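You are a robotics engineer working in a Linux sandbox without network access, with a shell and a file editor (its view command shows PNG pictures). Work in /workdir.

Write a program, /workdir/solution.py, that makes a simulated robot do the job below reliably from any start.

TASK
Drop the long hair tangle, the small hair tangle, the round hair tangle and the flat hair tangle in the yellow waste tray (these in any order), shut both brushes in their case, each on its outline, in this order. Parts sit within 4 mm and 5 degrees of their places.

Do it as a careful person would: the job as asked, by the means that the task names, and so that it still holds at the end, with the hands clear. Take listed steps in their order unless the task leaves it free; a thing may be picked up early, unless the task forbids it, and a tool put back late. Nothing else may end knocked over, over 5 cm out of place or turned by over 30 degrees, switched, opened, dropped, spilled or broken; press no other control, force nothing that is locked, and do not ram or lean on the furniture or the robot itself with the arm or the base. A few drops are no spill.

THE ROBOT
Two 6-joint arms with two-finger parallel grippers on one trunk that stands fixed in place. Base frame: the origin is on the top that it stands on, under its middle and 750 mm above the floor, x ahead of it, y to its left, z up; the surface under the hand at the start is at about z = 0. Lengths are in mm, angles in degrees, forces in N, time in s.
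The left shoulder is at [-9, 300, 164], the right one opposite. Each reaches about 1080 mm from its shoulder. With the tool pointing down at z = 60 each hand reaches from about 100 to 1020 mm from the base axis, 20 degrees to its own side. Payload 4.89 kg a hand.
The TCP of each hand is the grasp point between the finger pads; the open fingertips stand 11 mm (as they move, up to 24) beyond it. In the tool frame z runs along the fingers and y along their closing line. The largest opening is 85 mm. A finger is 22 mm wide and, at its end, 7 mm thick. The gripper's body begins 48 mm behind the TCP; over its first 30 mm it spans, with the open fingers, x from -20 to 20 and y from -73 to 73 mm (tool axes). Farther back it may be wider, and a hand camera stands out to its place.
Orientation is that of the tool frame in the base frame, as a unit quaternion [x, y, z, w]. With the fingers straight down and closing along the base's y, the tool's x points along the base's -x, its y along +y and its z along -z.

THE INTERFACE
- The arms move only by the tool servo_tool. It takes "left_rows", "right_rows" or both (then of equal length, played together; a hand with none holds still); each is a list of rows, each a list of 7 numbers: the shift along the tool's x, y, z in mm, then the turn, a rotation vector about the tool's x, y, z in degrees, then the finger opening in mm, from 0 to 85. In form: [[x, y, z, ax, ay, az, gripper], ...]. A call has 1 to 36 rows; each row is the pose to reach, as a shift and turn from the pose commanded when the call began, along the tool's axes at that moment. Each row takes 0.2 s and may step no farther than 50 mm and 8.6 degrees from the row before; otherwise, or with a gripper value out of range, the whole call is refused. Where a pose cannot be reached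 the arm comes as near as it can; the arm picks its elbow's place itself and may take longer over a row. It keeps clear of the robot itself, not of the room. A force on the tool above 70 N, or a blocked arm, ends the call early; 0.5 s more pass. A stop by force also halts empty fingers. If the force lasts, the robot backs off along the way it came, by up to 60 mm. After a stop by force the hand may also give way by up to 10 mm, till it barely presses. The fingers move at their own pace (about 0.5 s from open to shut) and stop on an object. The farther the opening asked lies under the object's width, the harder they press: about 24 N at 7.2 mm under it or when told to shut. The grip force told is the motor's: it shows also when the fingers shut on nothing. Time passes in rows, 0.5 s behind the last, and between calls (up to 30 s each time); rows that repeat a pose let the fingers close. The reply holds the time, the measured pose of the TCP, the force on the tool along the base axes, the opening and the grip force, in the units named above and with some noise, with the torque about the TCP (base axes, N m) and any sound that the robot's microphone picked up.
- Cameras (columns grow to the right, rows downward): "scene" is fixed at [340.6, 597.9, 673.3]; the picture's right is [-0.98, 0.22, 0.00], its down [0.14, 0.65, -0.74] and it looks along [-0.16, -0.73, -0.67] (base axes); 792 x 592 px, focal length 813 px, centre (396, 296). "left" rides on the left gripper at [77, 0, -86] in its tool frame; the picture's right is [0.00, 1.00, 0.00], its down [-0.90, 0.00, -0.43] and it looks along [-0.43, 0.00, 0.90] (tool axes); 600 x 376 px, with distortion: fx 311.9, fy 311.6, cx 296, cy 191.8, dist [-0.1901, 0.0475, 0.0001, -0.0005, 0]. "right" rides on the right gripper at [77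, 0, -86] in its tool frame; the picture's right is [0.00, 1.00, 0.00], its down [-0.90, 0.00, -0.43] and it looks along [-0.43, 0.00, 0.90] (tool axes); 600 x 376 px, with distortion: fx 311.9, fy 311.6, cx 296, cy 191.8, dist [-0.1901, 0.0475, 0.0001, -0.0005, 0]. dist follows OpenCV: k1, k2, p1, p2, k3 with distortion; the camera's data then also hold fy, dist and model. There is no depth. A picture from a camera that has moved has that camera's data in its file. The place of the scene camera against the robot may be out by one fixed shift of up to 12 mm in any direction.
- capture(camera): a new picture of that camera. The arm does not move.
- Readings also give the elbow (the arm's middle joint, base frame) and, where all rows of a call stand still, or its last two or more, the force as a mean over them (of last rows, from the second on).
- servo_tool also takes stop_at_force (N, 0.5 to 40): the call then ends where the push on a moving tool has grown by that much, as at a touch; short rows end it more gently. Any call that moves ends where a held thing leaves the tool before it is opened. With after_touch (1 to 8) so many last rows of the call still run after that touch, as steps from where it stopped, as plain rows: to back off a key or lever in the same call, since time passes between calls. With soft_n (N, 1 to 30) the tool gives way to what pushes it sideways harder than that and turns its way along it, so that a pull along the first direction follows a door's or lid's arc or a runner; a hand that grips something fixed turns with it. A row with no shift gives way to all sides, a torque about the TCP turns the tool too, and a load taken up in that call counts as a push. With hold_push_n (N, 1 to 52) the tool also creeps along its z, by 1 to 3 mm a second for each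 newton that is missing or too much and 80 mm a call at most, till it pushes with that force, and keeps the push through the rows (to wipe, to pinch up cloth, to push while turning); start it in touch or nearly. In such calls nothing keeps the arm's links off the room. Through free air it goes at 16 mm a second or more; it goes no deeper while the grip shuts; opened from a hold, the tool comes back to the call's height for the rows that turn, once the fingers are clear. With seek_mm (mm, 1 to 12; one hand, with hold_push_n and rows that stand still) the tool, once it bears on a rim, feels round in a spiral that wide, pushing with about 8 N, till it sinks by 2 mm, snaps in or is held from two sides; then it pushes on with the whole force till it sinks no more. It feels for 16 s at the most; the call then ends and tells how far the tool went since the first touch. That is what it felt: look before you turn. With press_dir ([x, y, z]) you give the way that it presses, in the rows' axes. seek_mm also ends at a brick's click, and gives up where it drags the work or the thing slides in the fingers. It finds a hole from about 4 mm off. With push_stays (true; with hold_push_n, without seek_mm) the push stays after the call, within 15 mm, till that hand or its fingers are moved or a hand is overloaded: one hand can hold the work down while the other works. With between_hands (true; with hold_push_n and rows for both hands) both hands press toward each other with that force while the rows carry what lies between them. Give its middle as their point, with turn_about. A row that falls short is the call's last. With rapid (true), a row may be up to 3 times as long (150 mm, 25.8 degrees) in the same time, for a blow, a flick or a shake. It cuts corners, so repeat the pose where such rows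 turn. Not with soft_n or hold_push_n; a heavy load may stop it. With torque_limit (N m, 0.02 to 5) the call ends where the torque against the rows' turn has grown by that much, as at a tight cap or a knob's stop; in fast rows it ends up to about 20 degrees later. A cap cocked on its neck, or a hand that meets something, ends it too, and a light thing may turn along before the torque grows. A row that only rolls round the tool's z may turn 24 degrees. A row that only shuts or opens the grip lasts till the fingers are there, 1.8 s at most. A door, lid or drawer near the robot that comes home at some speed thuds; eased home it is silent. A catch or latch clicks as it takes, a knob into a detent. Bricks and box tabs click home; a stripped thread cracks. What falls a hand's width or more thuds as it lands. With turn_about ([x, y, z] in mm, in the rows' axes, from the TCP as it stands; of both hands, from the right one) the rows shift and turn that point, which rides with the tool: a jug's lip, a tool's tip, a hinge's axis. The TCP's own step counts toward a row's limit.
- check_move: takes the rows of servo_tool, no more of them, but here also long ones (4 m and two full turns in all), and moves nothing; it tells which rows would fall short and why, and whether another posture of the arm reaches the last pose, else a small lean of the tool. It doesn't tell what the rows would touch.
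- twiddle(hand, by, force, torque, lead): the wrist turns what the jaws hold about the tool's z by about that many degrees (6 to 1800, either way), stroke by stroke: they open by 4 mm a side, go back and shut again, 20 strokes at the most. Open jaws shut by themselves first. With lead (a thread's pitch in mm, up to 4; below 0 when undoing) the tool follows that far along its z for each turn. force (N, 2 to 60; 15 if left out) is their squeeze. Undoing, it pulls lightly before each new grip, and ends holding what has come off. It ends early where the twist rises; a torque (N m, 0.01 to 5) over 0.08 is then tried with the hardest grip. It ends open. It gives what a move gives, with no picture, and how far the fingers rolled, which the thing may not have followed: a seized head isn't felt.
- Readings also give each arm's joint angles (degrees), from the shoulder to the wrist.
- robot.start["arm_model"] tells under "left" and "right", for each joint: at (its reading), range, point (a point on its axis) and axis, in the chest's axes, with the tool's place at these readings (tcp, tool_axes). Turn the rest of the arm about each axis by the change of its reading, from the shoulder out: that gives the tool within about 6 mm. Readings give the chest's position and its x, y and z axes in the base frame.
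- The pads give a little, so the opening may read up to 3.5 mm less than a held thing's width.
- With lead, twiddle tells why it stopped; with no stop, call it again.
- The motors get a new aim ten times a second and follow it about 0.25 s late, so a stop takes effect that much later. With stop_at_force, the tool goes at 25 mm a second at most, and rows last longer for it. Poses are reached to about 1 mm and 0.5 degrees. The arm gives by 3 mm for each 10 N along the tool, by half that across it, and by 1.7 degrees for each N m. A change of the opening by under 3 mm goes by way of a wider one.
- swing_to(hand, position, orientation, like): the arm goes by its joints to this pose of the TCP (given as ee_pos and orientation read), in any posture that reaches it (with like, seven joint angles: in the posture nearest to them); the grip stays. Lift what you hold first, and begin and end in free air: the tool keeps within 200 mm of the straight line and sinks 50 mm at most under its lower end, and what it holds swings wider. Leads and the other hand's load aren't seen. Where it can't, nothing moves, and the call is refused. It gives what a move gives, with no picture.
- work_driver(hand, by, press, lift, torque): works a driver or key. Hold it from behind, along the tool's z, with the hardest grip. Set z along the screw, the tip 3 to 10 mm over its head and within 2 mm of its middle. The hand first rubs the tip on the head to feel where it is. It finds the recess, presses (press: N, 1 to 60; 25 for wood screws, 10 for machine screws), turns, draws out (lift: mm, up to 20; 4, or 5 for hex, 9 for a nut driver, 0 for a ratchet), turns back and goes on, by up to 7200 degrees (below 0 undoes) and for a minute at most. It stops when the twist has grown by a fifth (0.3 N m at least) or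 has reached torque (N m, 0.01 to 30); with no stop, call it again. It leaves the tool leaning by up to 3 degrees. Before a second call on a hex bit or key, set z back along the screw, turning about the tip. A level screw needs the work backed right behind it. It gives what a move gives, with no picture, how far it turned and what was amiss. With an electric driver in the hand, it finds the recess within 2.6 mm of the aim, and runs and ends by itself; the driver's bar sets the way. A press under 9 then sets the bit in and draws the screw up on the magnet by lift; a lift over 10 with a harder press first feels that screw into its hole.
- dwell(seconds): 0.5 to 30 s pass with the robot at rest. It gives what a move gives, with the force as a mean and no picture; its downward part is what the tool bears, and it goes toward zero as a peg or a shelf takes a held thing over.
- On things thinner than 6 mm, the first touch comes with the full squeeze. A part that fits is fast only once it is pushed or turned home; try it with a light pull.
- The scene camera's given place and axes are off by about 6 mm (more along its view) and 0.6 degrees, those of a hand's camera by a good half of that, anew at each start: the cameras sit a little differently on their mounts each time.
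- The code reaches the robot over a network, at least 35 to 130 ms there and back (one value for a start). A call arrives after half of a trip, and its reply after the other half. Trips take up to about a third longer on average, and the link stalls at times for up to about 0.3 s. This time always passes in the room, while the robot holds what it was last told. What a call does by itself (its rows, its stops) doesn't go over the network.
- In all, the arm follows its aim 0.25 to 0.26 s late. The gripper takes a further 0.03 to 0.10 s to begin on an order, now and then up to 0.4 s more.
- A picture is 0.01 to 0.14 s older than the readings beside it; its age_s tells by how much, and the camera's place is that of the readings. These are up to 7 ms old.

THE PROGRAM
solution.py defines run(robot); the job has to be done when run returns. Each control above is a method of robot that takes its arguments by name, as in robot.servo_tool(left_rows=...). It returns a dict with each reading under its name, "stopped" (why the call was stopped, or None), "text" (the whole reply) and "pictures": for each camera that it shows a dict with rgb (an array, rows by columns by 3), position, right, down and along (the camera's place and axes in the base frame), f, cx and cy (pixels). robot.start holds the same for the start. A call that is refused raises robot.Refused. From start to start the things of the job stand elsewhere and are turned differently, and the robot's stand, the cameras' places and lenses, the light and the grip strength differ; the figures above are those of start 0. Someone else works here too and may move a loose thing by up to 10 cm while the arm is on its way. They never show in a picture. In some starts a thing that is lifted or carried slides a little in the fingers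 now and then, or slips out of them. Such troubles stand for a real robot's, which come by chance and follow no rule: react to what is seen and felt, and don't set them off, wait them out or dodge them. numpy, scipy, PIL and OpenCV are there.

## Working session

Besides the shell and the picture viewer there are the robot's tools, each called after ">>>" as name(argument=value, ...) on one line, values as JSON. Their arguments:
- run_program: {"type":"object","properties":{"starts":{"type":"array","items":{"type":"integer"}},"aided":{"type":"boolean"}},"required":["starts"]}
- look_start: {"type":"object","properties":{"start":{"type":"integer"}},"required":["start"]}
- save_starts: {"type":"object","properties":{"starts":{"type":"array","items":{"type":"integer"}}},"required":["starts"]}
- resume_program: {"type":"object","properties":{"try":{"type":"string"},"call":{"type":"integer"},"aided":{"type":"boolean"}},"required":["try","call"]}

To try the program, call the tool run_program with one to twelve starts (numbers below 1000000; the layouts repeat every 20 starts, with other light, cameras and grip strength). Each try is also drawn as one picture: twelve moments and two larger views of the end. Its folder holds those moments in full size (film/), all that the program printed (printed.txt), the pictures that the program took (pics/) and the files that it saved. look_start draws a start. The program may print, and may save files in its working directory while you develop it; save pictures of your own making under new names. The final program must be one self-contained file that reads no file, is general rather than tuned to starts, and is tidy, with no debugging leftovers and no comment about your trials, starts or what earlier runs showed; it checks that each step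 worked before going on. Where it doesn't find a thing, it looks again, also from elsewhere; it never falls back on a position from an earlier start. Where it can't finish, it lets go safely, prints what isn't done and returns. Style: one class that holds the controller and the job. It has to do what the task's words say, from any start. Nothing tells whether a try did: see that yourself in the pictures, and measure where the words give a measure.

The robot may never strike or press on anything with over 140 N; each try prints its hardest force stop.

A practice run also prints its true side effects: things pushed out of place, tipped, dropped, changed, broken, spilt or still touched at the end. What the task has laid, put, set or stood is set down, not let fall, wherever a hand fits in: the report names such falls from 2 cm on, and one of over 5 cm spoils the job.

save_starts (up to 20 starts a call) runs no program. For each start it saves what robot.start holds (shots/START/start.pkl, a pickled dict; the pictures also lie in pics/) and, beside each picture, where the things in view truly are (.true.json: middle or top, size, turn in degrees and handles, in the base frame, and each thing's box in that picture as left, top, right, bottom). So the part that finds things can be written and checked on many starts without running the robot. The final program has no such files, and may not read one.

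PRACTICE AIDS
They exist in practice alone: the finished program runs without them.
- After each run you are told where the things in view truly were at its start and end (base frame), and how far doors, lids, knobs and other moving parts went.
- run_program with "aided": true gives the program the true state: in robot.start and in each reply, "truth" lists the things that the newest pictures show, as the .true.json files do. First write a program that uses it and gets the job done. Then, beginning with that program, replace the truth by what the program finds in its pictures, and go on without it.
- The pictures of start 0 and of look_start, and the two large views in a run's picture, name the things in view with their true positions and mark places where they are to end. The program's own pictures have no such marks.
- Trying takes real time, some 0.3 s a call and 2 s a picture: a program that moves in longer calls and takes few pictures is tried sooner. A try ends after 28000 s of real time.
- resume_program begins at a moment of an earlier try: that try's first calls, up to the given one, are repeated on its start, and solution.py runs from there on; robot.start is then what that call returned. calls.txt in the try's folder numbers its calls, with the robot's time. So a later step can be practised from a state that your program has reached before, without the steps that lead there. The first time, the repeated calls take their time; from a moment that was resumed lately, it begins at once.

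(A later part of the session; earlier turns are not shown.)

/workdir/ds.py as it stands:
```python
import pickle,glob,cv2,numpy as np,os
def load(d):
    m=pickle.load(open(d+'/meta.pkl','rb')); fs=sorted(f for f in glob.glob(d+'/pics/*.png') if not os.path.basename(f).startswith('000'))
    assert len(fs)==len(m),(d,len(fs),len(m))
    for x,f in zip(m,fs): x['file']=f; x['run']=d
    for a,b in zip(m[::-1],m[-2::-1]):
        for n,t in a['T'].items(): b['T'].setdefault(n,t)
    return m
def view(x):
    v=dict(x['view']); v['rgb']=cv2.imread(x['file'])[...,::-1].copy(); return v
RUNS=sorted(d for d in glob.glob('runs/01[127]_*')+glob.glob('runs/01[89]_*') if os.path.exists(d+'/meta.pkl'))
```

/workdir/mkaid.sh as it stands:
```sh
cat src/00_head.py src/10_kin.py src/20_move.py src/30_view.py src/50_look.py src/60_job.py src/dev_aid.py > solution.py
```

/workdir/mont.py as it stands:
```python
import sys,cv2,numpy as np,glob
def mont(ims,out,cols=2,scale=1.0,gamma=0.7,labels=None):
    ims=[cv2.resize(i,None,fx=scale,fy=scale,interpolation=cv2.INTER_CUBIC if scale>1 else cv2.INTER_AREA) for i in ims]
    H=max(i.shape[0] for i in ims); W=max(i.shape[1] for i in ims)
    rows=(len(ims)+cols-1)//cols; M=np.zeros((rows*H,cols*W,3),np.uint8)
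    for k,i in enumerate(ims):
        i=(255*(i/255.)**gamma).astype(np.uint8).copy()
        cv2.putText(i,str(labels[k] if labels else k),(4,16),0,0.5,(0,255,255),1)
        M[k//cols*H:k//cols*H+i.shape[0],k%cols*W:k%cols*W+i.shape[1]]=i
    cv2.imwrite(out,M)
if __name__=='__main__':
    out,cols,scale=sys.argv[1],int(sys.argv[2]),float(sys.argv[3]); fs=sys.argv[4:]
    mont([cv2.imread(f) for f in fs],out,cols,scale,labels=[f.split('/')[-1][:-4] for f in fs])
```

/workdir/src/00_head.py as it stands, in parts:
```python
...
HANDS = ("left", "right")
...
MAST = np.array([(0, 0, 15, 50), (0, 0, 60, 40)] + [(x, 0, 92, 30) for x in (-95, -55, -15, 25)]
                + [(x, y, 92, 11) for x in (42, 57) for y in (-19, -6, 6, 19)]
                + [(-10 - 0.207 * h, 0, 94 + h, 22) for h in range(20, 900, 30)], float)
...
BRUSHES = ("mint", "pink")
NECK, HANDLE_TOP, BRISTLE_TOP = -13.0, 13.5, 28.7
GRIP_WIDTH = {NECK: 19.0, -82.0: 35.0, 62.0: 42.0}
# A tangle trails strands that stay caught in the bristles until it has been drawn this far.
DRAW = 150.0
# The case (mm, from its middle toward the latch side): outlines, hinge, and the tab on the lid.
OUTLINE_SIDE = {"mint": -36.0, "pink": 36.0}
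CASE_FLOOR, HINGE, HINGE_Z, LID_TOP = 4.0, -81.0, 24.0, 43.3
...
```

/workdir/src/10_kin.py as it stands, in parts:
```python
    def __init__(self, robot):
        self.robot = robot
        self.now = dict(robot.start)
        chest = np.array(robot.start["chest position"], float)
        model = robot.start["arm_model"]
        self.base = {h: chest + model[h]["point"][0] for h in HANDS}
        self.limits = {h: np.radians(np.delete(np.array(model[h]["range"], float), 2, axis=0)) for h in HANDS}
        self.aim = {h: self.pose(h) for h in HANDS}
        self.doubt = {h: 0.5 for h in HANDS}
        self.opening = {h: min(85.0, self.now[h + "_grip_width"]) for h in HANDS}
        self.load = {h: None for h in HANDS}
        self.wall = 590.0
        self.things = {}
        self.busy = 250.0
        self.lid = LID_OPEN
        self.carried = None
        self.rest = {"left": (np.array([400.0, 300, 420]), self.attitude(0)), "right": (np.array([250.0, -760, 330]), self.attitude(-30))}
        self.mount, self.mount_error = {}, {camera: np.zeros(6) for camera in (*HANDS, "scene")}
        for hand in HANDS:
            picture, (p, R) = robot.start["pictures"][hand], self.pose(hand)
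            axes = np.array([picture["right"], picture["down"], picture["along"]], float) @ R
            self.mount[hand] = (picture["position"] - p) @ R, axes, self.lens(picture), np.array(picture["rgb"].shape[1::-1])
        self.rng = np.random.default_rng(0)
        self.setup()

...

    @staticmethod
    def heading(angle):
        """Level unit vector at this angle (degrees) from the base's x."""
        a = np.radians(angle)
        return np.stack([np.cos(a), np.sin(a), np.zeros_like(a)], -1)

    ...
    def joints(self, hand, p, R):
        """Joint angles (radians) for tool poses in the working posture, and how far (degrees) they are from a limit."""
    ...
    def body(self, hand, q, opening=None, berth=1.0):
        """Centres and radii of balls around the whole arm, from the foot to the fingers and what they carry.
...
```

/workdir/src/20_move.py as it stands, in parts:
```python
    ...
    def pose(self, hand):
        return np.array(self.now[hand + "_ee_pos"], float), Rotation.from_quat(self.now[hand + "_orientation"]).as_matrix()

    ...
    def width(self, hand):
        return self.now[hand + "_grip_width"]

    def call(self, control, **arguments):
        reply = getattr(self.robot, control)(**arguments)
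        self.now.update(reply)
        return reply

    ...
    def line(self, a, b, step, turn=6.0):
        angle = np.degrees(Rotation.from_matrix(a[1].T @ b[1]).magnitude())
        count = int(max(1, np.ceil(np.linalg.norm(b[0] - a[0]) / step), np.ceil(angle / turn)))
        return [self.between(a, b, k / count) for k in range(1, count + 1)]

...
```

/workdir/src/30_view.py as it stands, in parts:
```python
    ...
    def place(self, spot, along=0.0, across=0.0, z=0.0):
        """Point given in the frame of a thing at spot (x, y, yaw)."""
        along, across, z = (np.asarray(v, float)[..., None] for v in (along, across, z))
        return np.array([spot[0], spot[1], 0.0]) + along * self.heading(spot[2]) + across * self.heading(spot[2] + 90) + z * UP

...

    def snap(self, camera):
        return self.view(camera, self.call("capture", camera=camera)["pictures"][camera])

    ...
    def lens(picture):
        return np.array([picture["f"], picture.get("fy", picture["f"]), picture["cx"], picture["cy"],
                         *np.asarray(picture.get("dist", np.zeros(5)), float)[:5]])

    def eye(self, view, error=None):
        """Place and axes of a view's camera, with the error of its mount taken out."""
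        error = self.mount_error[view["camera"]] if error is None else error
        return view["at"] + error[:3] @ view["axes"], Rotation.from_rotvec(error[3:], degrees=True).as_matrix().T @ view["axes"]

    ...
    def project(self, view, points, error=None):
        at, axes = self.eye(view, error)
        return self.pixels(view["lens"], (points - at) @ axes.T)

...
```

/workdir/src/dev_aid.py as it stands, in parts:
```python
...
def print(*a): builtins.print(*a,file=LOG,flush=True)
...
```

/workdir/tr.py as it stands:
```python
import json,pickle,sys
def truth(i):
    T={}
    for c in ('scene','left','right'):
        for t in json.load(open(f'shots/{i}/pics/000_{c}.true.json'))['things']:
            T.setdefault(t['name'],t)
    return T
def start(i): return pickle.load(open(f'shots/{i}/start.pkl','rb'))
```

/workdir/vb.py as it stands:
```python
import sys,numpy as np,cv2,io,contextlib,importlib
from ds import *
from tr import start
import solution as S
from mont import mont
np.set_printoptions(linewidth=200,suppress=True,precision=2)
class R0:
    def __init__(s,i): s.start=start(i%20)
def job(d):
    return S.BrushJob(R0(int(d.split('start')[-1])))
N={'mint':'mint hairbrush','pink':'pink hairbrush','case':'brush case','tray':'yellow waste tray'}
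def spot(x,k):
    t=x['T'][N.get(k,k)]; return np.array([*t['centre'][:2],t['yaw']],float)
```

View /workdir/v/a.png

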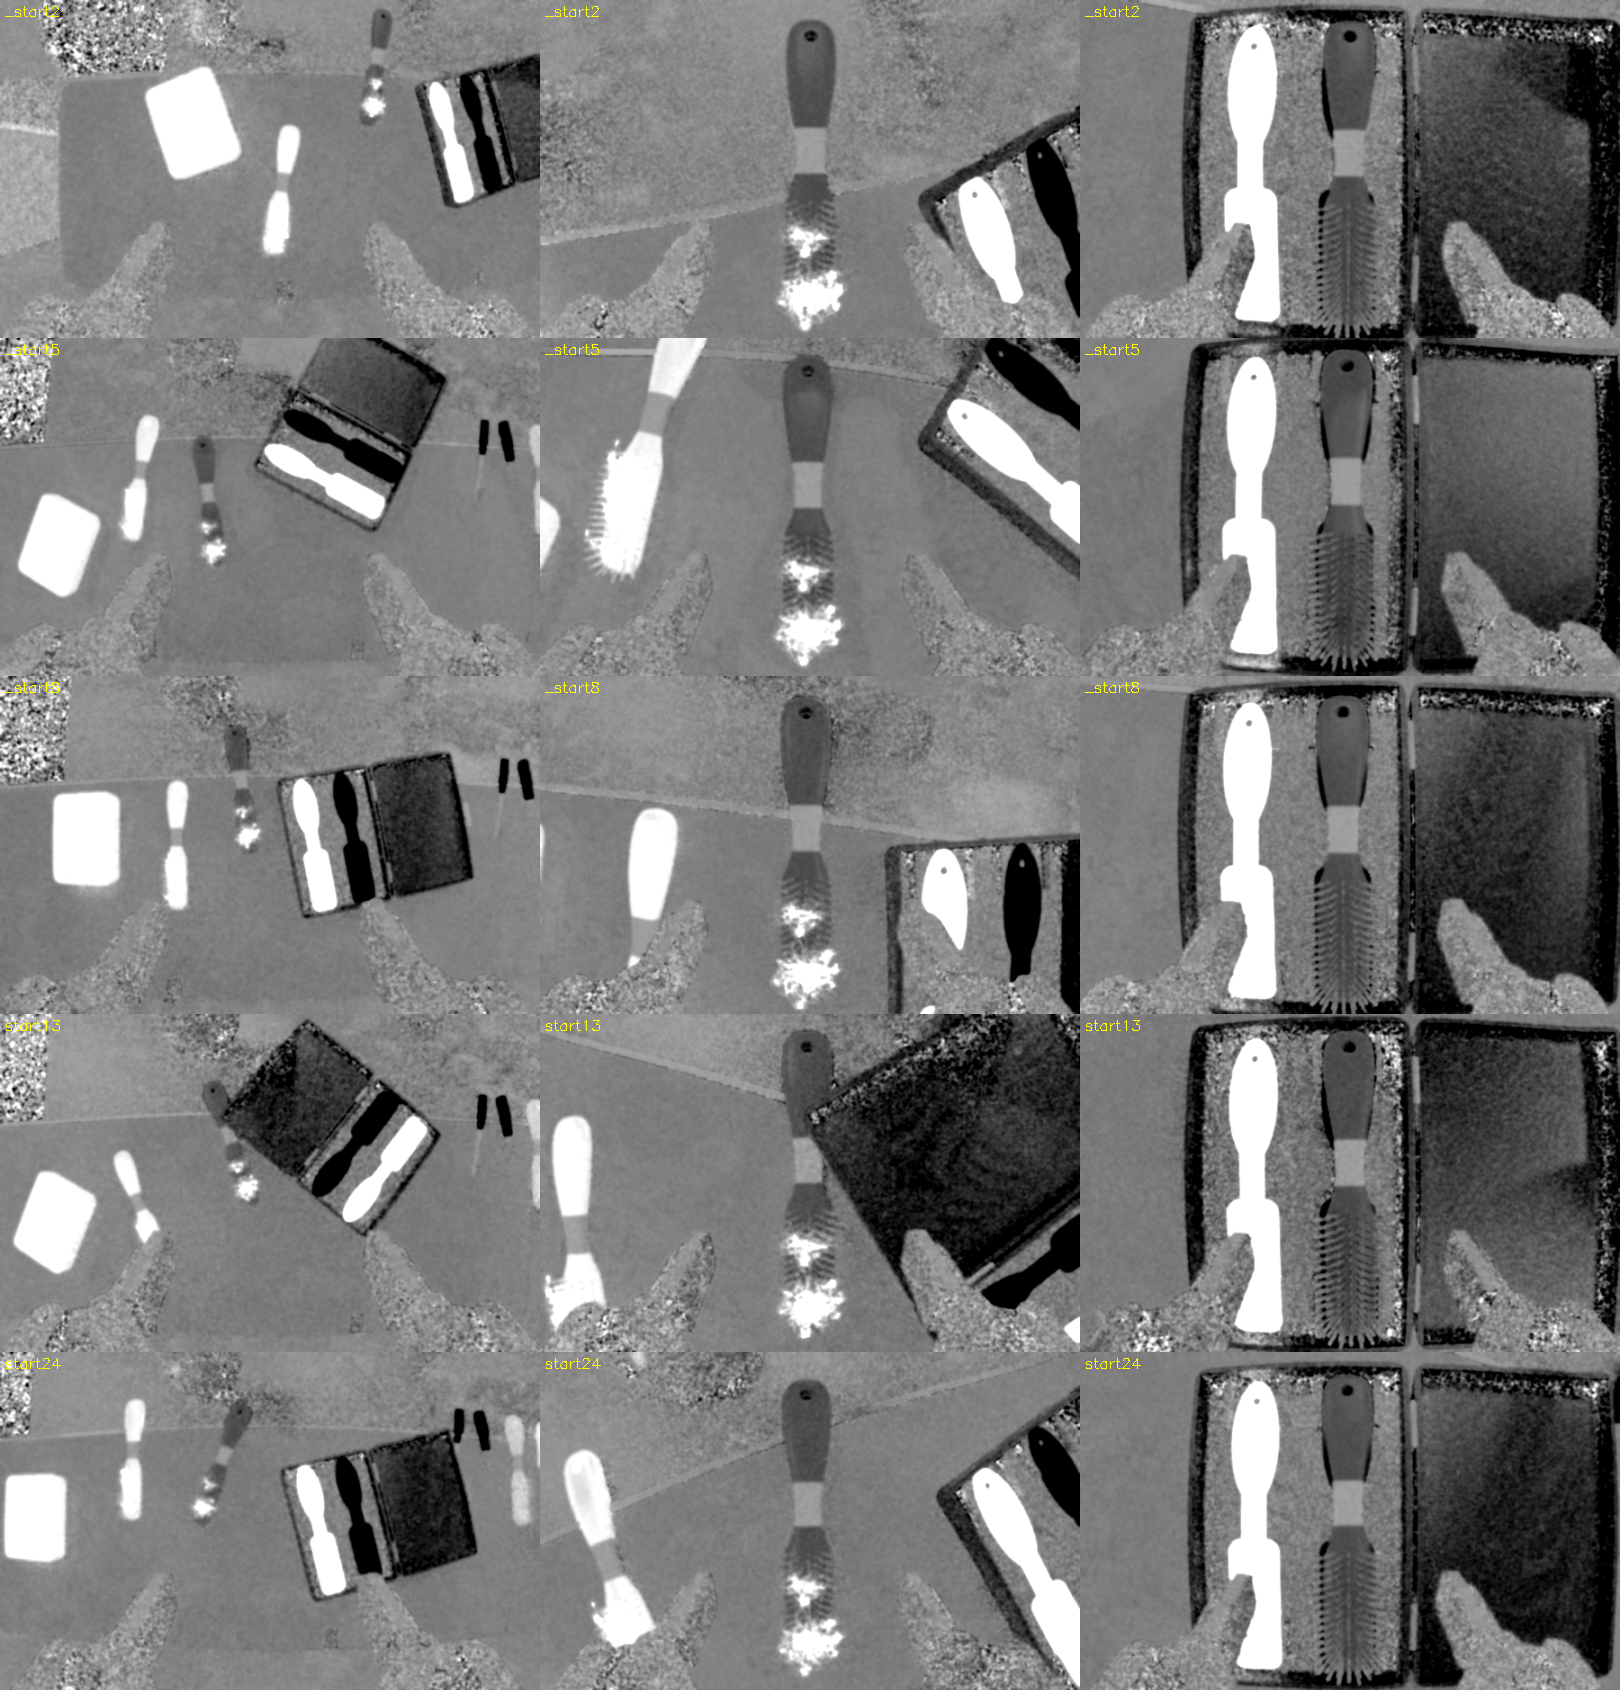

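```bash
cd /workdir && python3 - <<'E'
import re
s=open('src/30_view.py').read()
a=s.index('    def snap(self, camera):'); b=s.index('    @staticmethod\n    def lens(picture)')
s=s[:a]+'''    def snap(self, hand):
        """Take a picture with a hand's camera."""
        picture, balls = self.call("capture", camera=hand)["pictures"][hand], [MAST]
        for arm in HANDS:
            c, r = self.body(arm, self.joints(arm, *self.pose(arm))[0], self.width(arm), berth=0)
            balls.append(np.delete(np.column_stack([c, r])[:57], [39, 40] if arm == hand else [], axis=0))
        axes = np.array([picture["right"], picture["down"], picture["along"]], float)
        return self.develop(dict(camera=hand, rgb=np.asarray(picture["rgb"])[..., :3], at=np.array(picture["position"], float),
                                 axes=axes, lens=self.lens(picture), balls=np.vstack(balls)))

    def develop(self, view):
        """Add the tint of each pixel to a view, with NaN where the robot is in the way.

        A tint is log red/green, log blue/green and log brightness, against the counter's white.
        """
        logs = np.log(cv2.GaussianBlur(view["rgb"].astype(np.float32), (0, 0), 0.8) + 4)
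        tint = np.dstack([logs[..., 0] - logs[..., 1], logs[..., 2] - logs[..., 1], logs.mean(2)])
        (rows, columns), (fx, fy, cx, cy, *bend), (at, axes) = tint.shape[:2], view["lens"], self.eye(view)
        grid = np.stack(np.meshgrid(np.arange(1.5, columns, 4), np.arange(1.5, rows, 4)), -1)
        rays = cv2.undistortPoints(grid.reshape(-1, 1, 2), np.array([[fx, 0, cx], [0, fy, cy], [0, 0, 1]]), np.array(bend))
        rays = np.column_stack([rays[:, 0], np.ones(len(rays))]) @ axes
        ends = at + rays * (at[2] - 20) / np.maximum(-rays[:, 2:], 0.05)
        blocked = self.hidden(at, ends, view["balls"][:, :3], view["balls"][:, 3] + 1).reshape(grid.shape[:2])
        tint[cv2.resize(blocked.astype(np.float32), (columns, rows)) > 0.3] = np.nan
        if view["camera"] not in self.white:
            free = tint[~np.isnan(tint[..., 2])]
            self.white[view["camera"]] = np.median(free[free[:, 2] >= np.percentile(free[:, 2], 65)], axis=0)
        return dict(view, tint=tint - self.white[view["camera"]])

'''+s[b:]
s=s.replace('''    @staticmethod
    def hidden(''','''    def sample(self, view, points):
        """Tints that a view shows at these points."""
        where = self.project(view, points).reshape(-1, 2).T[::-1]
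        return np.stack([ndimage.map_coordinates(view["tint"][..., k], where, order=1, cval=np.nan) for k in range(3)],
                        -1).reshape(points.shape)

    @staticmethod
    def hidden(''')
open('src/30_view.py','w').write(s)
s=open('src/10_kin.py').read()
s=s.replace('''self.mount, self.mount_error = {}, {camera: np.zeros(6) for camera in (*HANDS, "scene")}''','''self.mount, self.mount_error, self.white = {}, {hand: np.zeros(6) for hand in HANDS}, {}''')
open('src/10_kin.py','w').write(s)
E
cat > src/40_see.py <<'E'
    # ------------------------------------------------------------------ fitting shapes to pictures

    @staticmethod
    def rim(corners, low, high, contrast, centre=(0.0, 0.0), step=2.5):
        """Edges of an upright wall along a line of corners that has the thing on its left.

        A row holds a point, the outward normals of the two faces that meet there, and the change of tint to expect inward.
        """
        corners = np.array(corners, float) + centre
        run = np.concatenate([[0], np.cumsum(np.linalg.norm(np.diff(corners, axis=0), axis=1))])
        marks = np.linspace(0, run[-1], int(np.ceil(run[-1] / step)) + 1)
        ends = np.column_stack([np.interp(marks, run, column) for column in corners.T])
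        (x, y), (dx, dy) = (ends[1:] + ends[:-1]).T / 2, np.diff(ends, axis=0).T
        length, zero = np.hypot(dx, dy), np.zeros_like(x)
        return np.vstack([np.column_stack([x, y, zero + z, dy / length, -dx / length, zero, zero, zero, zero + cap,
                                           np.tile(contrast, (len(x), 1))]) for z, cap in ((low, -1), (high, 1))])

    @staticmethod
    def mirrored(half):
        """Closed line of corners from the half widths of a shape along its axis."""
        half = np.array(half, float)
        return np.vstack([half * [1, -1], half[::-1], half[:1] * [1, -1]])

    @classmethod
    def rounded(cls, length, width, radius):
        """Closed line of corners round a rectangle of these half sizes with round corners."""
        a = np.radians(np.linspace(0, 90, 6))
        end = np.column_stack([length - radius + radius * np.sin(a), width - radius + radius * np.cos(a)])
        return cls.mirrored(np.vstack([end[::-1] * [-1, 1], end]))

    @staticmethod
    def turned(edges, turn, about=(0, 0, 0), shift=(0, 0, 0)):
        """Edges turned by a rotation vector (degrees) about a point, then shifted."""
        R = Rotation.from_rotvec(turn, degrees=True).as_matrix().T
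        return np.hstack([(edges[:, :3] - about) @ R + about + shift, edges[:, 3:6] @ R, edges[:, 6:9] @ R, edges[:, 9:]])

    def shape(self, name):
        """Edges of a thing in its own frame: those that stay, and those that tilt (a whole brush, or the case's lid)."""
        none = np.zeros((0, 12))
        if name == "tray":
            return self.rim(self.rounded(60, 80, 15), 2, 35, (0, -1.5, 0), step=4), none
        if name in BRUSHES:
            contrast = {"mint": (-14, 0, 0), "pink": (6, 0, 0)}[name]
            return none, np.vstack([self.rim(self.mirrored(HANDLE)[np.roll(np.arange(2 * len(HANDLE)), len(HANDLE))], 4, 10, contrast),
                                    self.rim([(BAND[0], -9), (BAND[0], 9)], 13, 13, contrast, step=1),
                                    self.rim([(BAND[1], 8), (BAND[1], -8)], 13, 13, contrast, step=1),
                                    self.rim(SHOULDER * [1, -1], 4, 10, contrast), self.rim(SHOULDER[::-1], 4, 10, contrast),
                                    self.rim(self.rounded(4.5, 4.5, 4.5), 13, 13, (0, 0, -1.5), (HOLE, 0), step=1.5)])
        outline = np.vstack([self.rim(self.mirrored(OUTLINE), CASE_FLOOR, CASE_FLOOR, (0, 0, 1.3)),
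                             self.rim(self.rounded(3.4, 3.4, 3.4), CASE_FLOOR, CASE_FLOOR, (0, 0, -1.3), (HOLE, 0), step=1.5)])
        outlines = [self.turned(outline, (0, 0, 90), shift=(side, 0, 0)) for colour, side in OUTLINE_SIDE.items() if not self.floor[colour]]
        if name == "outlines":
            return np.vstack(outlines), none
        base, lid = (self.rim(self.rounded(79, 118, 5), *heights, (-2.5, 2.5, -0.3), step=4) for heights in ((0, HINGE_Z), (HINGE_Z, LID_TOP)))
        return np.vstack([base[base[:, 0] > -70]] + outlines), lid[lid[:, 0] > -70]

    def posed(self, name, shape, pose):
        """Edges of a shape at a pose: x, y, yaw, z and tilt."""
        about = (NECK, 0, 7) if name in BRUSHES else (HINGE, 0, HINGE_Z)
        edges = np.vstack([shape[0], self.turned(shape[1], (0, -pose[4], 0), about)])
        return self.turned(edges, (0, 0, pose[2]), shift=(pose[0], pose[1], pose[3]))

    def trace(self, view, edges, reach):
        """Look for edges within reach (mm) of where a view should show them.

        Returns which edges are in sight, and for those how clear and how far off they are, and in which plane through the camera.
        """
        at, axes = self.eye(view)
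        back = at - edges[:, :3]
        sides = (edges[:, 3:6] * back).sum(1) > 0, (edges[:, 6:9] * back).sum(1) > 0
        index = np.flatnonzero(sides[0] != sides[1])
        edges, back = edges[index], back[index]
        tangent = np.cross(edges[:, 3:6], edges[:, 6:9])
        out = np.cross(tangent, back)
        out *= (np.sign((out * (edges[:, 3:6] + edges[:, 6:9])).sum(1)) / np.linalg.norm(out, axis=1))[:, None]
        steps, pixel = np.linspace(-reach, reach, 41), np.linalg.norm(back, axis=1)[:, None] / view["lens"][0]
        inner, outer = (self.sample(view, edges[:, None, :3] + (steps + k * pixel)[..., None] * out[:, None]) for k in (-1.6, 1.6))
        rise = ((inner - outer) * edges[:, None, 9:]).sum(-1)
        best = np.nan_to_num(rise * np.exp(-0.4 * (steps / reach) ** 2), nan=-9).argmax(1)
        planes = np.cross(steps[best, None] * out - back, tangent) @ axes.T
        planes /= np.linalg.norm(planes, axis=1)[:, None]
        seen = ~np.isnan(rise[:, 15:26]).any(1)
        return index[seen], rise[np.arange(len(best)), best][seen], (steps[best] / np.maximum(pixel[:, 0], 0.6))[seen], planes[seen]

    def fit(self, name, views, pose, give, reaches=(8, 4, 2, 1.5), calibrate=False):
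        """Move a pose by about give at most, till the thing's edges lie on those in the views.

        Returns the pose, how many edges are in sight, and the share of them that were found.
        With calibrate, the error of the camera's mount is fitted too.
        """
        shape, camera = self.shape(name), views[0]["camera"]
        first = np.concatenate([pose, self.mount_error[camera]])
        give = np.concatenate([give, np.array([3, 3, 3, 0.4, 0.4, 0.4]) * calibrate])
        free, amounts = np.flatnonzero(give), np.zeros(np.count_nonzero(give))

        def state(amounts):
            values = first.copy()
            values[free] += give[free] * amounts
            return values

        def misfit(amounts):
            values = state(amounts)
            points, parts = self.posed(name, shape, values[:5])[:, :3], []
            for view, (index, clear, _, planes) in zip(views, traces):
                at, axes = self.eye(view, values[5:] if calibrate else None)
                off = (((points[index] - at) @ axes.T) * planes).sum(1) / (0.25 * reach)
                parts.append(np.clip(2 * clear - 0.4, 0, 1) * np.sign(off) * np.sqrt(np.log1p(off * off)))
            return np.concatenate(parts + [amounts])

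        for reach in reaches:
            traces = [self.trace(view, self.posed(name, shape, state(amounts)[:5]), reach) for view in views]
            amounts = least_squares(misfit, amounts, method="lm").x
            self.mount_error[camera] = state(amounts)[5:]
        traces = [self.trace(view, self.posed(name, shape, state(amounts)[:5]), 4.0) for view in views]
        found = np.concatenate([(clear > 0.3) & (np.abs(off) < 2) for _, clear, off, _ in traces])
        return state(amounts)[:5], len(found), found.sum() / max(len(found), 1)

E
python3 - <<'E'
s=open('/workdir/src/00_head.py').read()
s=s.replace('''# A tangle trails''','''HANDLE = np.array([(-112, 6), (-109, 12), (-103, 15.5), (-95, 17), (-80, 17.5), (-60, 15.5), (-45, 13), (-30, 10.5)])
SHOULDER, BAND, HOLE = np.array([(3, 10), (10, 13), (17, 17)]), (-30.0, 2.0), -98.0
OUTLINE = np.array([(-114, 2), (-111, 7), (-104, 11.5), (-92, 15.6), (-80, 17.5), (-70, 18), (-58, 17.3), (-45, 14.8), (-36, 11.5),
                    (-31, 8.8), (11, 8.8), (11, 13), (13, 17.5), (18, 19.5), (107, 19.5), (112, 17.5), (114, 13)])
# A tangle trails''')
open('/workdir/src/00_head.py','w').write(s)
E
sed -i 's#src/30_view.py src/50#src/30_view.py src/40_see.py src/50#' mkaid.sh && sh mkaid.sh
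cat >> vb.py <<'E'
def prep(d):
    b=job(d); m=[x for x in load(d) if x['view']['camera']!='scene']
    for x in m[:2]: b.develop(view(x))
    return b,m
def V(b,x): return b.develop(view(x))
def calib(b,m,show=False):
    out={}
    for h in ('left','right'):
        xs=[x for x in m if x['tag']=='calib' and x['view']['camera']==h]; vs=[V(b,x) for x in xs]
        p=np.array([*spot(xs[0],'case'),0,176.])
        p,n,q=b.fit('outlines',vs,p,[10,10,5,0,0],(10,6,3,2,1.5,1.5),True); out[h]=p
        if show: print('  ',h,len(vs),p[:3]-spot(xs[0],'case'),n,round(q,2),b.mount_error[h])
    return out
def ortho(b,v,sp,z,A,C,res=0.25,key='rgb'):
    a,c=np.meshgrid(np.arange(A[0],A[1]+1e-6,res),np.arange(C[1],C[0]-1e-6,-res))
    P=b.place(sp,a,c,z+0*a)
    if key=='tint': return b.sample(v,P)
    uv=b.project(v,P).astype(np.float32); return cv2.remap(v['rgb'],uv[...,0],uv[...,1],cv2.INTER_LINEAR)
E
cat > t2.py <<'E'
from vb import *
import time
for d in RUNS:
    b,m=prep(d); t=time.time(); print(d); o=calib(b,m,True); print('     diff',o['left'][:3]-o['right'][:3],round(time.time()-t,1))
E
python3 t2.py
```

```text
runs/011_start0
   left 3 [ 0.11 -0.46  0.13] 1304 0.92 [-0.45 -3.93 -0.7  -0.72 -0.18  0.46]
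   right 3 [1.24 0.87 0.28] 1330 0.93 [-1.25 -0.02 -6.17 -0.18 -0.13  0.03]
     diff [-1.13 -1.32 -0.15] 1.9
runs/011_start2
   left 3 [ 0.28 -0.3  -1.71] 1325 0.93 [ 2.16  1.16 -1.29 -0.21 -0.28  1.59]
   right 3 [-0.63  0.88 -0.1 ] 1324 0.93 [-1.3  -2.06 -4.22 -0.18  0.24 -0.44]
     diff [ 0.91 -1.18 -1.61] 1.5
runs/012_start3
   left 3 [0.18 0.56 0.71] 1325 0.92 [-0.41  2.9  -4.23  0.16  0.53 -0.24]
   right 3 [-0.13 -0.11  1.32] 1339 0.9 [-3.91  3.02 -4.03  0.06  0.61 -0.93]
     diff [ 0.31  0.66 -0.61] 1.8
runs/012_start4
   left 3 [-0.03  0.85 -0.71] 1331 0.91 [ 3.25  2.04 -8.11  0.19 -0.27  0.16]
   right 3 [-0.88 -0.7  -0.86] 1280 0.93 [-1.02 -0.16 -0.57  0.19 -0.26 -0.11]
     diff [0.86 1.54 0.15] 1.6
runs/012_start5
   left 3 [-0.16  1.04  0.1 ] 1344 0.91 [-2.73 -0.92 -7.27  0.25  0.22  0.37]
   right 3 [-1.18  0.61  0.47] 1329 0.93 [-1.47  3.02 -3.01  0.45  0.42 -0.14]
     diff [ 1.02  0.43 -0.37] 1.7
runs/012_start6
   left 3 [-0.08  0.38  0.6 ] 1327 0.94 [-2.29  0.37 -2.68 -0.1   0.5  -0.74]
   right 3 [-0.52  0.2  -0.75] 1283 0.93 [-1.63 -3.84 -5.99  0.04  0.02  0.5 ]
     diff [0.44 0.17 1.34] 1.9
runs/012_start7
   left 3 [0.44 0.67 0.25] 1327 0.93 [ 1.26  4.57 -9.99  0.24  0.02  0.15]
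   right 3 [-1.18  0.54  0.62] 1327 0.94 [ -4.22   0.7  -13.7    0.4   -0.13  -0.3 ]
     diff [ 1.62  0.13 -0.38] 1.7
runs/012_start8
   left 3 [-0.55 -0.38  1.11] 1327 0.92 [ 2.08 -1.91 -1.26  0.13  0.22 -1.23]
   right 3 [1.08 0.81 0.41] 1333 0.93 [ 1.6  -1.86 -1.79 -0.17  0.19 -0.01]
     diff [-1.63 -1.19  0.7 ] 2.3
runs/017_start10
   left 3 [-0.47 -0.44 -0.22] 1309 0.92 [-3.02 -0.23 -3.4  -0.27  0.24 -0.04]
   right 3 [ 0.81  1.07 -0.52] 1285 0.9 [-1.5  -4.37 -2.42 -0.16 -0.15  0.88]
     diff [-1.28 -1.52  0.29] 2.2
runs/017_start11
   left 3 [-0.78 -0.45  0.18] 1344 0.91 [ 3.15  2.04 -6.56  0.34 -0.47  0.18]
   right 3 [-0.77 -1.34  0.68] 1324 0.94 [ 4.76 -0.91 -1.69 -0.62 -0.33 -0.99]
     diff [-0.02  0.89 -0.5 ] 2.4
runs/017_start13
   left 3 [-1.93  0.18  0.13] 1286 0.87 [-2.26 -4.76  1.59  0.27 -0.22 -0.35]
   right 3 [-3.26  1.22  0.1 ] 1275 0.87 [-2.08 -0.94 -4.3  -0.07  0.01 -0.24]
     diff [ 1.34 -1.04  0.03] 3.7
runs/017_start15
   left 3 [ 0.51 -0.61  0.25] 1342 0.93 [-1.25  2.98 -6.77 -0.22  0.37 -0.2 ]
   right 3 [1.27 0.37 0.14] 1338 0.93 [-2.33 -0.71 -9.2   0.11  0.02 -0.33]
     diff [-0.76 -0.98  0.11] 2.7
runs/017_start17
   left 3 [ 0.45 -1.19 -0.08] 1335 0.92 [ 2.4  -0.95  2.85  0.34  0.63 -0.63]
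   right 3 [-0.86 -0.   -0.69] 1294 0.94 [ 1.13 -2.35 -7.79 -0.24 -0.2   0.09]
     diff [ 1.31 -1.19  0.61] 2.1
runs/017_start24
   left 3 [ 0.29 -0.23 -0.31] 1342 0.92 [ 1.53 -0.07  1.25 -0.44  0.29  0.18]
   right 3 [-0.24  0.63 -0.51] 1284 0.94 [  0.95  -2.05 -10.22   0.04  -0.23   0.19]
     diff [ 0.53 -0.86  0.2 ] 2.5
runs/017_start27
   left 3 [-0.52  0.27  0.33] 1307 0.93 [ 0.86  3.47 -0.32 -0.12  0.09 -0.13]
   right 3 [-0.12 -0.35  0.39] 1319 0.93 [-2.27  1.   -4.57  0.04 -0.04  0.05]
     diff [-0.4   0.63 -0.06] 1.8
runs/017_start9
   left 3 [-0.27  0.65 -0.13] 1320 0.92 [ 2.3   3.17 -2.24 -0.03 -0.26  0.5 ]
   right 3 [ 0.87 -0.39 -0.15] 1329 0.93 [ 2.61  1.46 -4.6   0.2  -0.68  0.12]
     diff [-1.14  1.04  0.02] 2.3
```

```bash
cd /workdir && cat >> vb.py <<'E'
def gridded(img,A,C,res,step=10):
    img=np.ascontiguousarray(img).copy(); o=img.copy()
    for a in range(int(np.ceil(A[0]/step))*step,int(A[1])+1,step):
        x=int(round((a-A[0])/res)); cv2.line(o,(x,0),(x,img.shape[0]),(0,255,255) if a%50 else (0,0,255),1)
        if a%20==0: cv2.putText(img,str(a),(x+2,12),0,0.4,(255,255,255),1)
    for c in range(int(np.ceil(C[0]/step))*step,int(C[1])+1,step):
        y=int(round((C[1]-c)/res)); cv2.line(o,(0,y),(img.shape[1],y),(0,255,255) if c%50 else (0,0,255),1)
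    return cv2.addWeighted(img,0.8,o,0.2,0)
def overlay(img,pts,A,C,res):
    for a,c in pts[:,:2]: cv2.circle(img,(int(round((a-A[0])/res)),int(round((C[1]-c)/res))),1,(0,255,0),-1)
    return img
E
cat > t3.py <<'E'
from vb import *
A,C,res=(-125,125),(-85,85),0.15
acc=[]
for d in RUNS[:8]:
    b,m=prep(d); o=calib(b,m)
    for x in m:
        if x['tag']=='calib':
            p=o[x['view']['camera']]; v=V(b,x)
            im=ortho(b,v,[p[0],p[1],p[2]+90],4,A,C,res).astype(np.float32); acc.append(cv2.resize(im,None,fx=1,fy=1).astype(np.uint8))
M=np.median(np.array(acc[::2]),0)
img=(255*(M[...,::-1]/M.max())**0.7).astype(np.uint8)
img=gridded(img,A,C,res)
for s in (-36,36): overlay(img,b.rim(b.mirrored(S.OUTLINE),0,0,(0,0,0),(0,s)),A,C,res)
cv2.imwrite('v/a.png',img)
E
python3 t3.py
```

```text
(no output)
```

View /workdir/v/a.png

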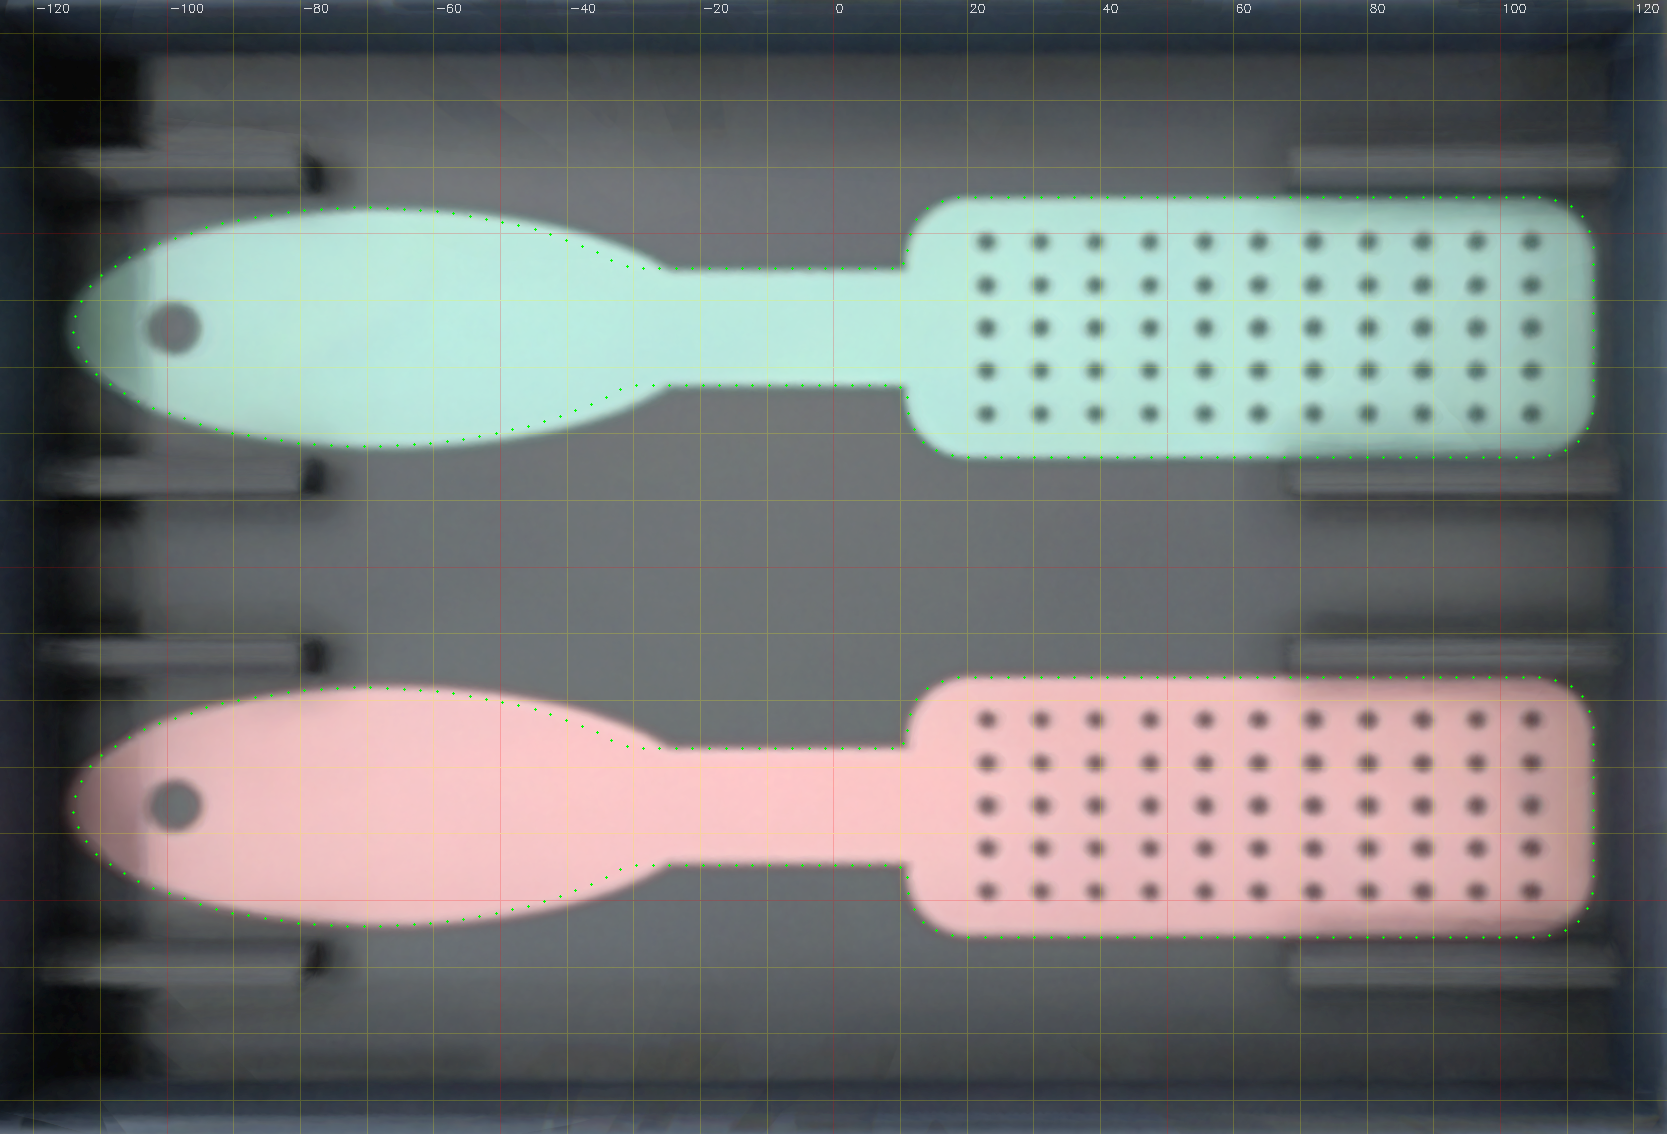

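```bash
cd /workdir && python3 - <<'E'
import re
s=open('/workdir/src/00_head.py').read()
a=s.index('OUTLINE = np'); b=s.index('# A tangle trails')
s=s[:a]+'''OUTLINE = np.array([(-112, 0.5), (-111, 3.6), (-108, 7.1), (-102, 10.9), (-94, 13.9), (-84, 16.1), (-75, 17.2), (-66, 17.5), (-57, 17.2),
                    (-48, 16.1), (-38, 13.9), (-30, 10.9), (-25, 8.6), (10.5, 8.6), (11.3, 13), (13.4, 16.1), (16.5, 18.2), (20.5, 19),
                    (102, 19), (106, 18.2), (109.1, 16.1), (111.2, 13), (112, 9)])
'''+s[b:]
s=s.replace('{"mint": -36.0, "pink": 36.0}','{"mint": -35.0, "pink": 35.0}').replace('(-30.0, 2.0), -98.0','(-30.0, 2.0), -96.5')
open('/workdir/src/00_head.py','w').write(s)
s=open('src/40_see.py').read()
s=s.replace('self.rounded(3.4, 3.4, 3.4)','self.rounded(4, 4, 4)')
open('src/40_see.py','w').write(s)
s=open('vb.py').read()
s=s.replace('''xs=[x for x in m if x['tag']=='calib' and x['view']['camera']==h]; vs''','''k=[i for i,x in enumerate(m) if x['tag']=='gripped'][0]
        xs=[x for x in m[:k] if x['tag'] in('calib','survey','inspect mint','confirm mint','hover0') and x['view']['camera']==h]; vs''')
open('vb.py','w').write(s)
E
sh mkaid.sh; cat > t2.py <<'E'
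from vb import *
import time
E=[];D=[]
for d in RUNS:
    b,m=prep(d); t=time.time(); o=calib(b,m); print(d[-7:],'diff',o['left'][:3]-o['right'][:3],o['right'][:3]-spot(m[4],'case'),*b.mount_error.values())
    E+=list(b.mount_error.values()); D.append(o['left'][:3]-o['right'][:3])
print(np.mean(E,0),np.std(E,0),np.mean(D,0),np.std(D,0))
E
python3 t2.py
```

```text
_start0 diff [-1.67 -1.35 -0.44] [0.98 0.82 0.46] [-0.54 -3.92  3.79 -0.37 -0.11  0.58] [-0.99  0.36 -1.45  0.11 -0.02 -0.19]
_start2 diff [ 0.87 -1.89 -0.04] [ 0.04  0.29 -0.14] [-0.7   1.07  4.08 -0.16  0.23  0.06] [-2.   -1.86  1.05 -0.15  0.2  -0.41]
_start3 diff [ 0.68  1.31 -0.04] [-1.05 -0.03  0.38] [-0.08  0.89  0.56  0.08  0.52  0.17] [-1.67  2.68  0.79  0.34 -0.06 -0.12]Traceback (most recent call last):
  File "/workdir/t2.py", line 5, in <module>
    b,m=prep(d); t=time.time(); o=calib(b,m); print(d[-7:],'diff',o['left'][:3]-o['right'][:3],o['right'][:3]-spot(m[4],'case'),*b.mount_error.values())
                                  ~~~~~^^^^^
  File "/workdir/vb.py", line 22, in calib
    k=[i for i,x in enumerate(m) if x['tag']=='gripped'][0]
      ~~~~~~~~~~~~~~~~~~~~~~~~~~~~~~~~~~~~~~~~~~~~~~~~~~^^^
IndexError: list index out of range
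```

```bash
cd /workdir && sed -i "s/k=\[i for i,x in enumerate(m) if x\['tag'\]=='gripped'\]\[0\]/k=([i for i,x in enumerate(m) if x['tag']=='gripped']+[99])[0]/" vb.py && python3 t2.py
```

```text
_start0 diff [-1.67 -1.35 -0.44] [0.98 0.82 0.46] [-0.54 -3.92  3.79 -0.37 -0.11  0.58] [-0.99  0.36 -1.45  0.11 -0.02 -0.19]
_start2 diff [ 0.87 -1.89 -0.04] [ 0.04  0.29 -0.14] [-0.7   1.07  4.08 -0.16  0.23  0.06] [-2.   -1.86  1.05 -0.15  0.2  -0.41]
_start3 diff [ 0.68  1.31 -0.04] [-1.05 -0.03  0.38] [-0.08  0.89  0.56  0.08  0.52  0.17] [-1.67  2.68  0.79  0.34 -0.06 -0.12]
_start4 diff [0.27 0.96 0.39] [ 0.2  -0.61 -0.51] [ 2.99  1.85 -2.32  0.19 -0.32 -0.42] [-1.15 -0.1   4.95  0.06 -0.18 -0.48]
_start5 diff [ 0.78  0.45 -0.05] [-1.61  0.78  0.36] [ 0.13 -2.91 -1.74 -0.05 -0.41  0.12] [ 0.29  1.82  2.32  0.33  0.03 -0.02]
_start6 diff [0.16 1.47 0.41] [ 0.33 -0.63 -0.37] [-1.62  0.29  2.79 -0.08  0.44 -0.18] [-1.52 -3.52 -0.69 -0.   -0.08  0.12]
_start7 diff [ 1.84  0.24 -0.29] [-0.65  0.62  0.53] [ 2.19  2.79 -4.64 -0.13  0.02  0.21] [-3.34 -0.67 -7.84  0.22 -0.13 -0.19]
_start8 diff [-1.61 -1.15  0.32] [1.47 0.28 0.02] [ 2.08 -3.21  3.88 -0.05 -0.01 -0.47] [ 1.68 -2.76  3.31 -0.26  0.02  0.36]
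start10 diff [-1.12 -1.62 -0.06] [1.03 1.31 0.37] [-1.51  1.35  1.65 -0.02  0.09 -0.54] [-0.03 -3.19  1.97  0.02 -0.23 -0.  ]
start11 diff [-0.2   0.82  0.15] [-1.29 -1.16  0.38] [ 0.88  0.5  -1.05  0.15  0.07 -0.11] [ 2.21 -0.12  3.5  -0.28  0.22 -0.66]
start13 diff [ 0.95 -0.83 -0.16] [-1.35  0.78 -0.28] [-2.15 -4.63  6.21  0.04 -0.02  0.27] [-0.93  0.14  0.92 -0.15 -0.04  0.18]
start15 diff [-0.79 -0.99 -0.19] [ 0.66  1.01 -0.05] [-0.6   1.9  -1.79 -0.08  0.28  0.27] [-1.14 -2.82 -4.58  0.01 -0.16 -0.15]
start17 diff [ 0.92 -0.39  0.3 ] [ 0.3  -0.61 -0.69] [ 3.44 -1.26  8.15  0.25  0.43 -0.33] [ 1.74 -1.4  -2.01 -0.12 -0.26  0.07]
start24 diff [ 0.48 -1.2   0.12] [ 0.38  0.98 -0.45] [ 1.32  0.51  6.6  -0.27  0.28  0.19] [ 0.15 -0.86 -4.83  0.27 -0.01  0.16]
start27 diff [-0.66  1.27 -0.31] [ 0.47 -0.68  0.55] [ 0.99  1.7   5.2  -0.41  0.33 -0.01] [-1.93 -0.89  0.74 -0.29 -0.01 -0.04]
_start9 diff [-1.06  1.04  0.  ] [ 0.23 -0.26  0.21] [-0.2   2.66  3.32  0.01  0.35  0.21] [ 0.65  0.69  1.09  0.17 -0.22 -0.22]
[-0.04 -0.4   1.06 -0.02  0.04 -0.05] [1.62 2.08 3.6  0.2  0.23 0.29] [-0.01 -0.12  0.01] [1.   1.14 0.25]
```

```bash
cd /workdir && cat >> vb.py <<'E'
import pickle,os
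def ready(d):
    b,m=prep(d); f='cache_'+d.split('/')[1]+'.pkl'; f='/tmp/'+f
    if os.path.exists(f): b.mount_error=pickle.load(open(f,'rb'))
    else: calib(b,m); pickle.dump(b.mount_error,open(f,'wb'))
    return b,m
E
sed -i 's/np.array(\[3, 3, 3, 0.4, 0.4, 0.4\])/np.array([2, 2, 4, 0.3, 0.3, 0.3])/' src/40_see.py; sh mkaid.sh
cat > t3.py <<'E'
from vb import *
A,C,res=(-125,125),(-32,32),0.15
acc={};E=[]
for d in RUNS:
    b,m=ready(d)
    for x in m:
        if x['tag'] in('inspect mint','inspect pink'):
            n=x['tag'][8:]; v=V(b,x); z=4. if x['T'][N[n]]['centre'][2]>16.5 else 0.
            p,k,q=b.fit(n,[v],np.array([*spot(x,n),z,0]),[8,8,5,0,0]); e=p[:3]-spot(x,n); E.append([e[:2]@b.heading(p[2])[:2],e[:2]@b.heading(p[2]+90)[:2],e[2],k,q,z])
            if z==0 and abs(b.eye(v)[0]-b.place(p))[:2].max()<20:
                t=ortho(b,v,p,12,A,C,res,'tint'); acc.setdefault(n,[]).append(t[::1,::1].astype(np.float16))
E=np.array(E)
for z in (0,4): e=E[E[:,5]==z]; print(len(e),e.mean(0),e.std(0),e.min(0),e.max(0))
out=[]
for n,l in acc.items():
    M=np.nanmedian(np.array(l[::2]).astype(np.float32),0)
    for im in (128+M[...,0]*(900 if n=='mint' else 450),220+M[...,2]*130):
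        img=gridded(cv2.cvtColor(np.clip(np.nan_to_num(im),0,255).astype(np.uint8),cv2.COLOR_GRAY2BGR),A,C,res); out.append(overlay(img,b.shape(n)[1],A,C,res))
cv2.imwrite('v/a.png',np.vstack(out))
E
python3 t3.py 2>&1 | grep -v Warn
```

```text
137 [  0.24   0.15   0.13 142.     0.87   0.  ] [0.9  0.94 0.38 0.   0.05 0.  ] [ -1.4   -1.8   -1.43 142.     0.71   0.  ] [  2.32   2.47   0.85 142.     0.96   0.  ]
29 [ -0.87   0.17  -0.1  142.     0.63   4.  ] [0.82 1.62 0.57 0.   0.06 0.  ] [ -2.41  -4.29  -1.28 142.     0.51   4.  ] [  0.86   2.19   0.94 142.     0.73   4.  ]
```

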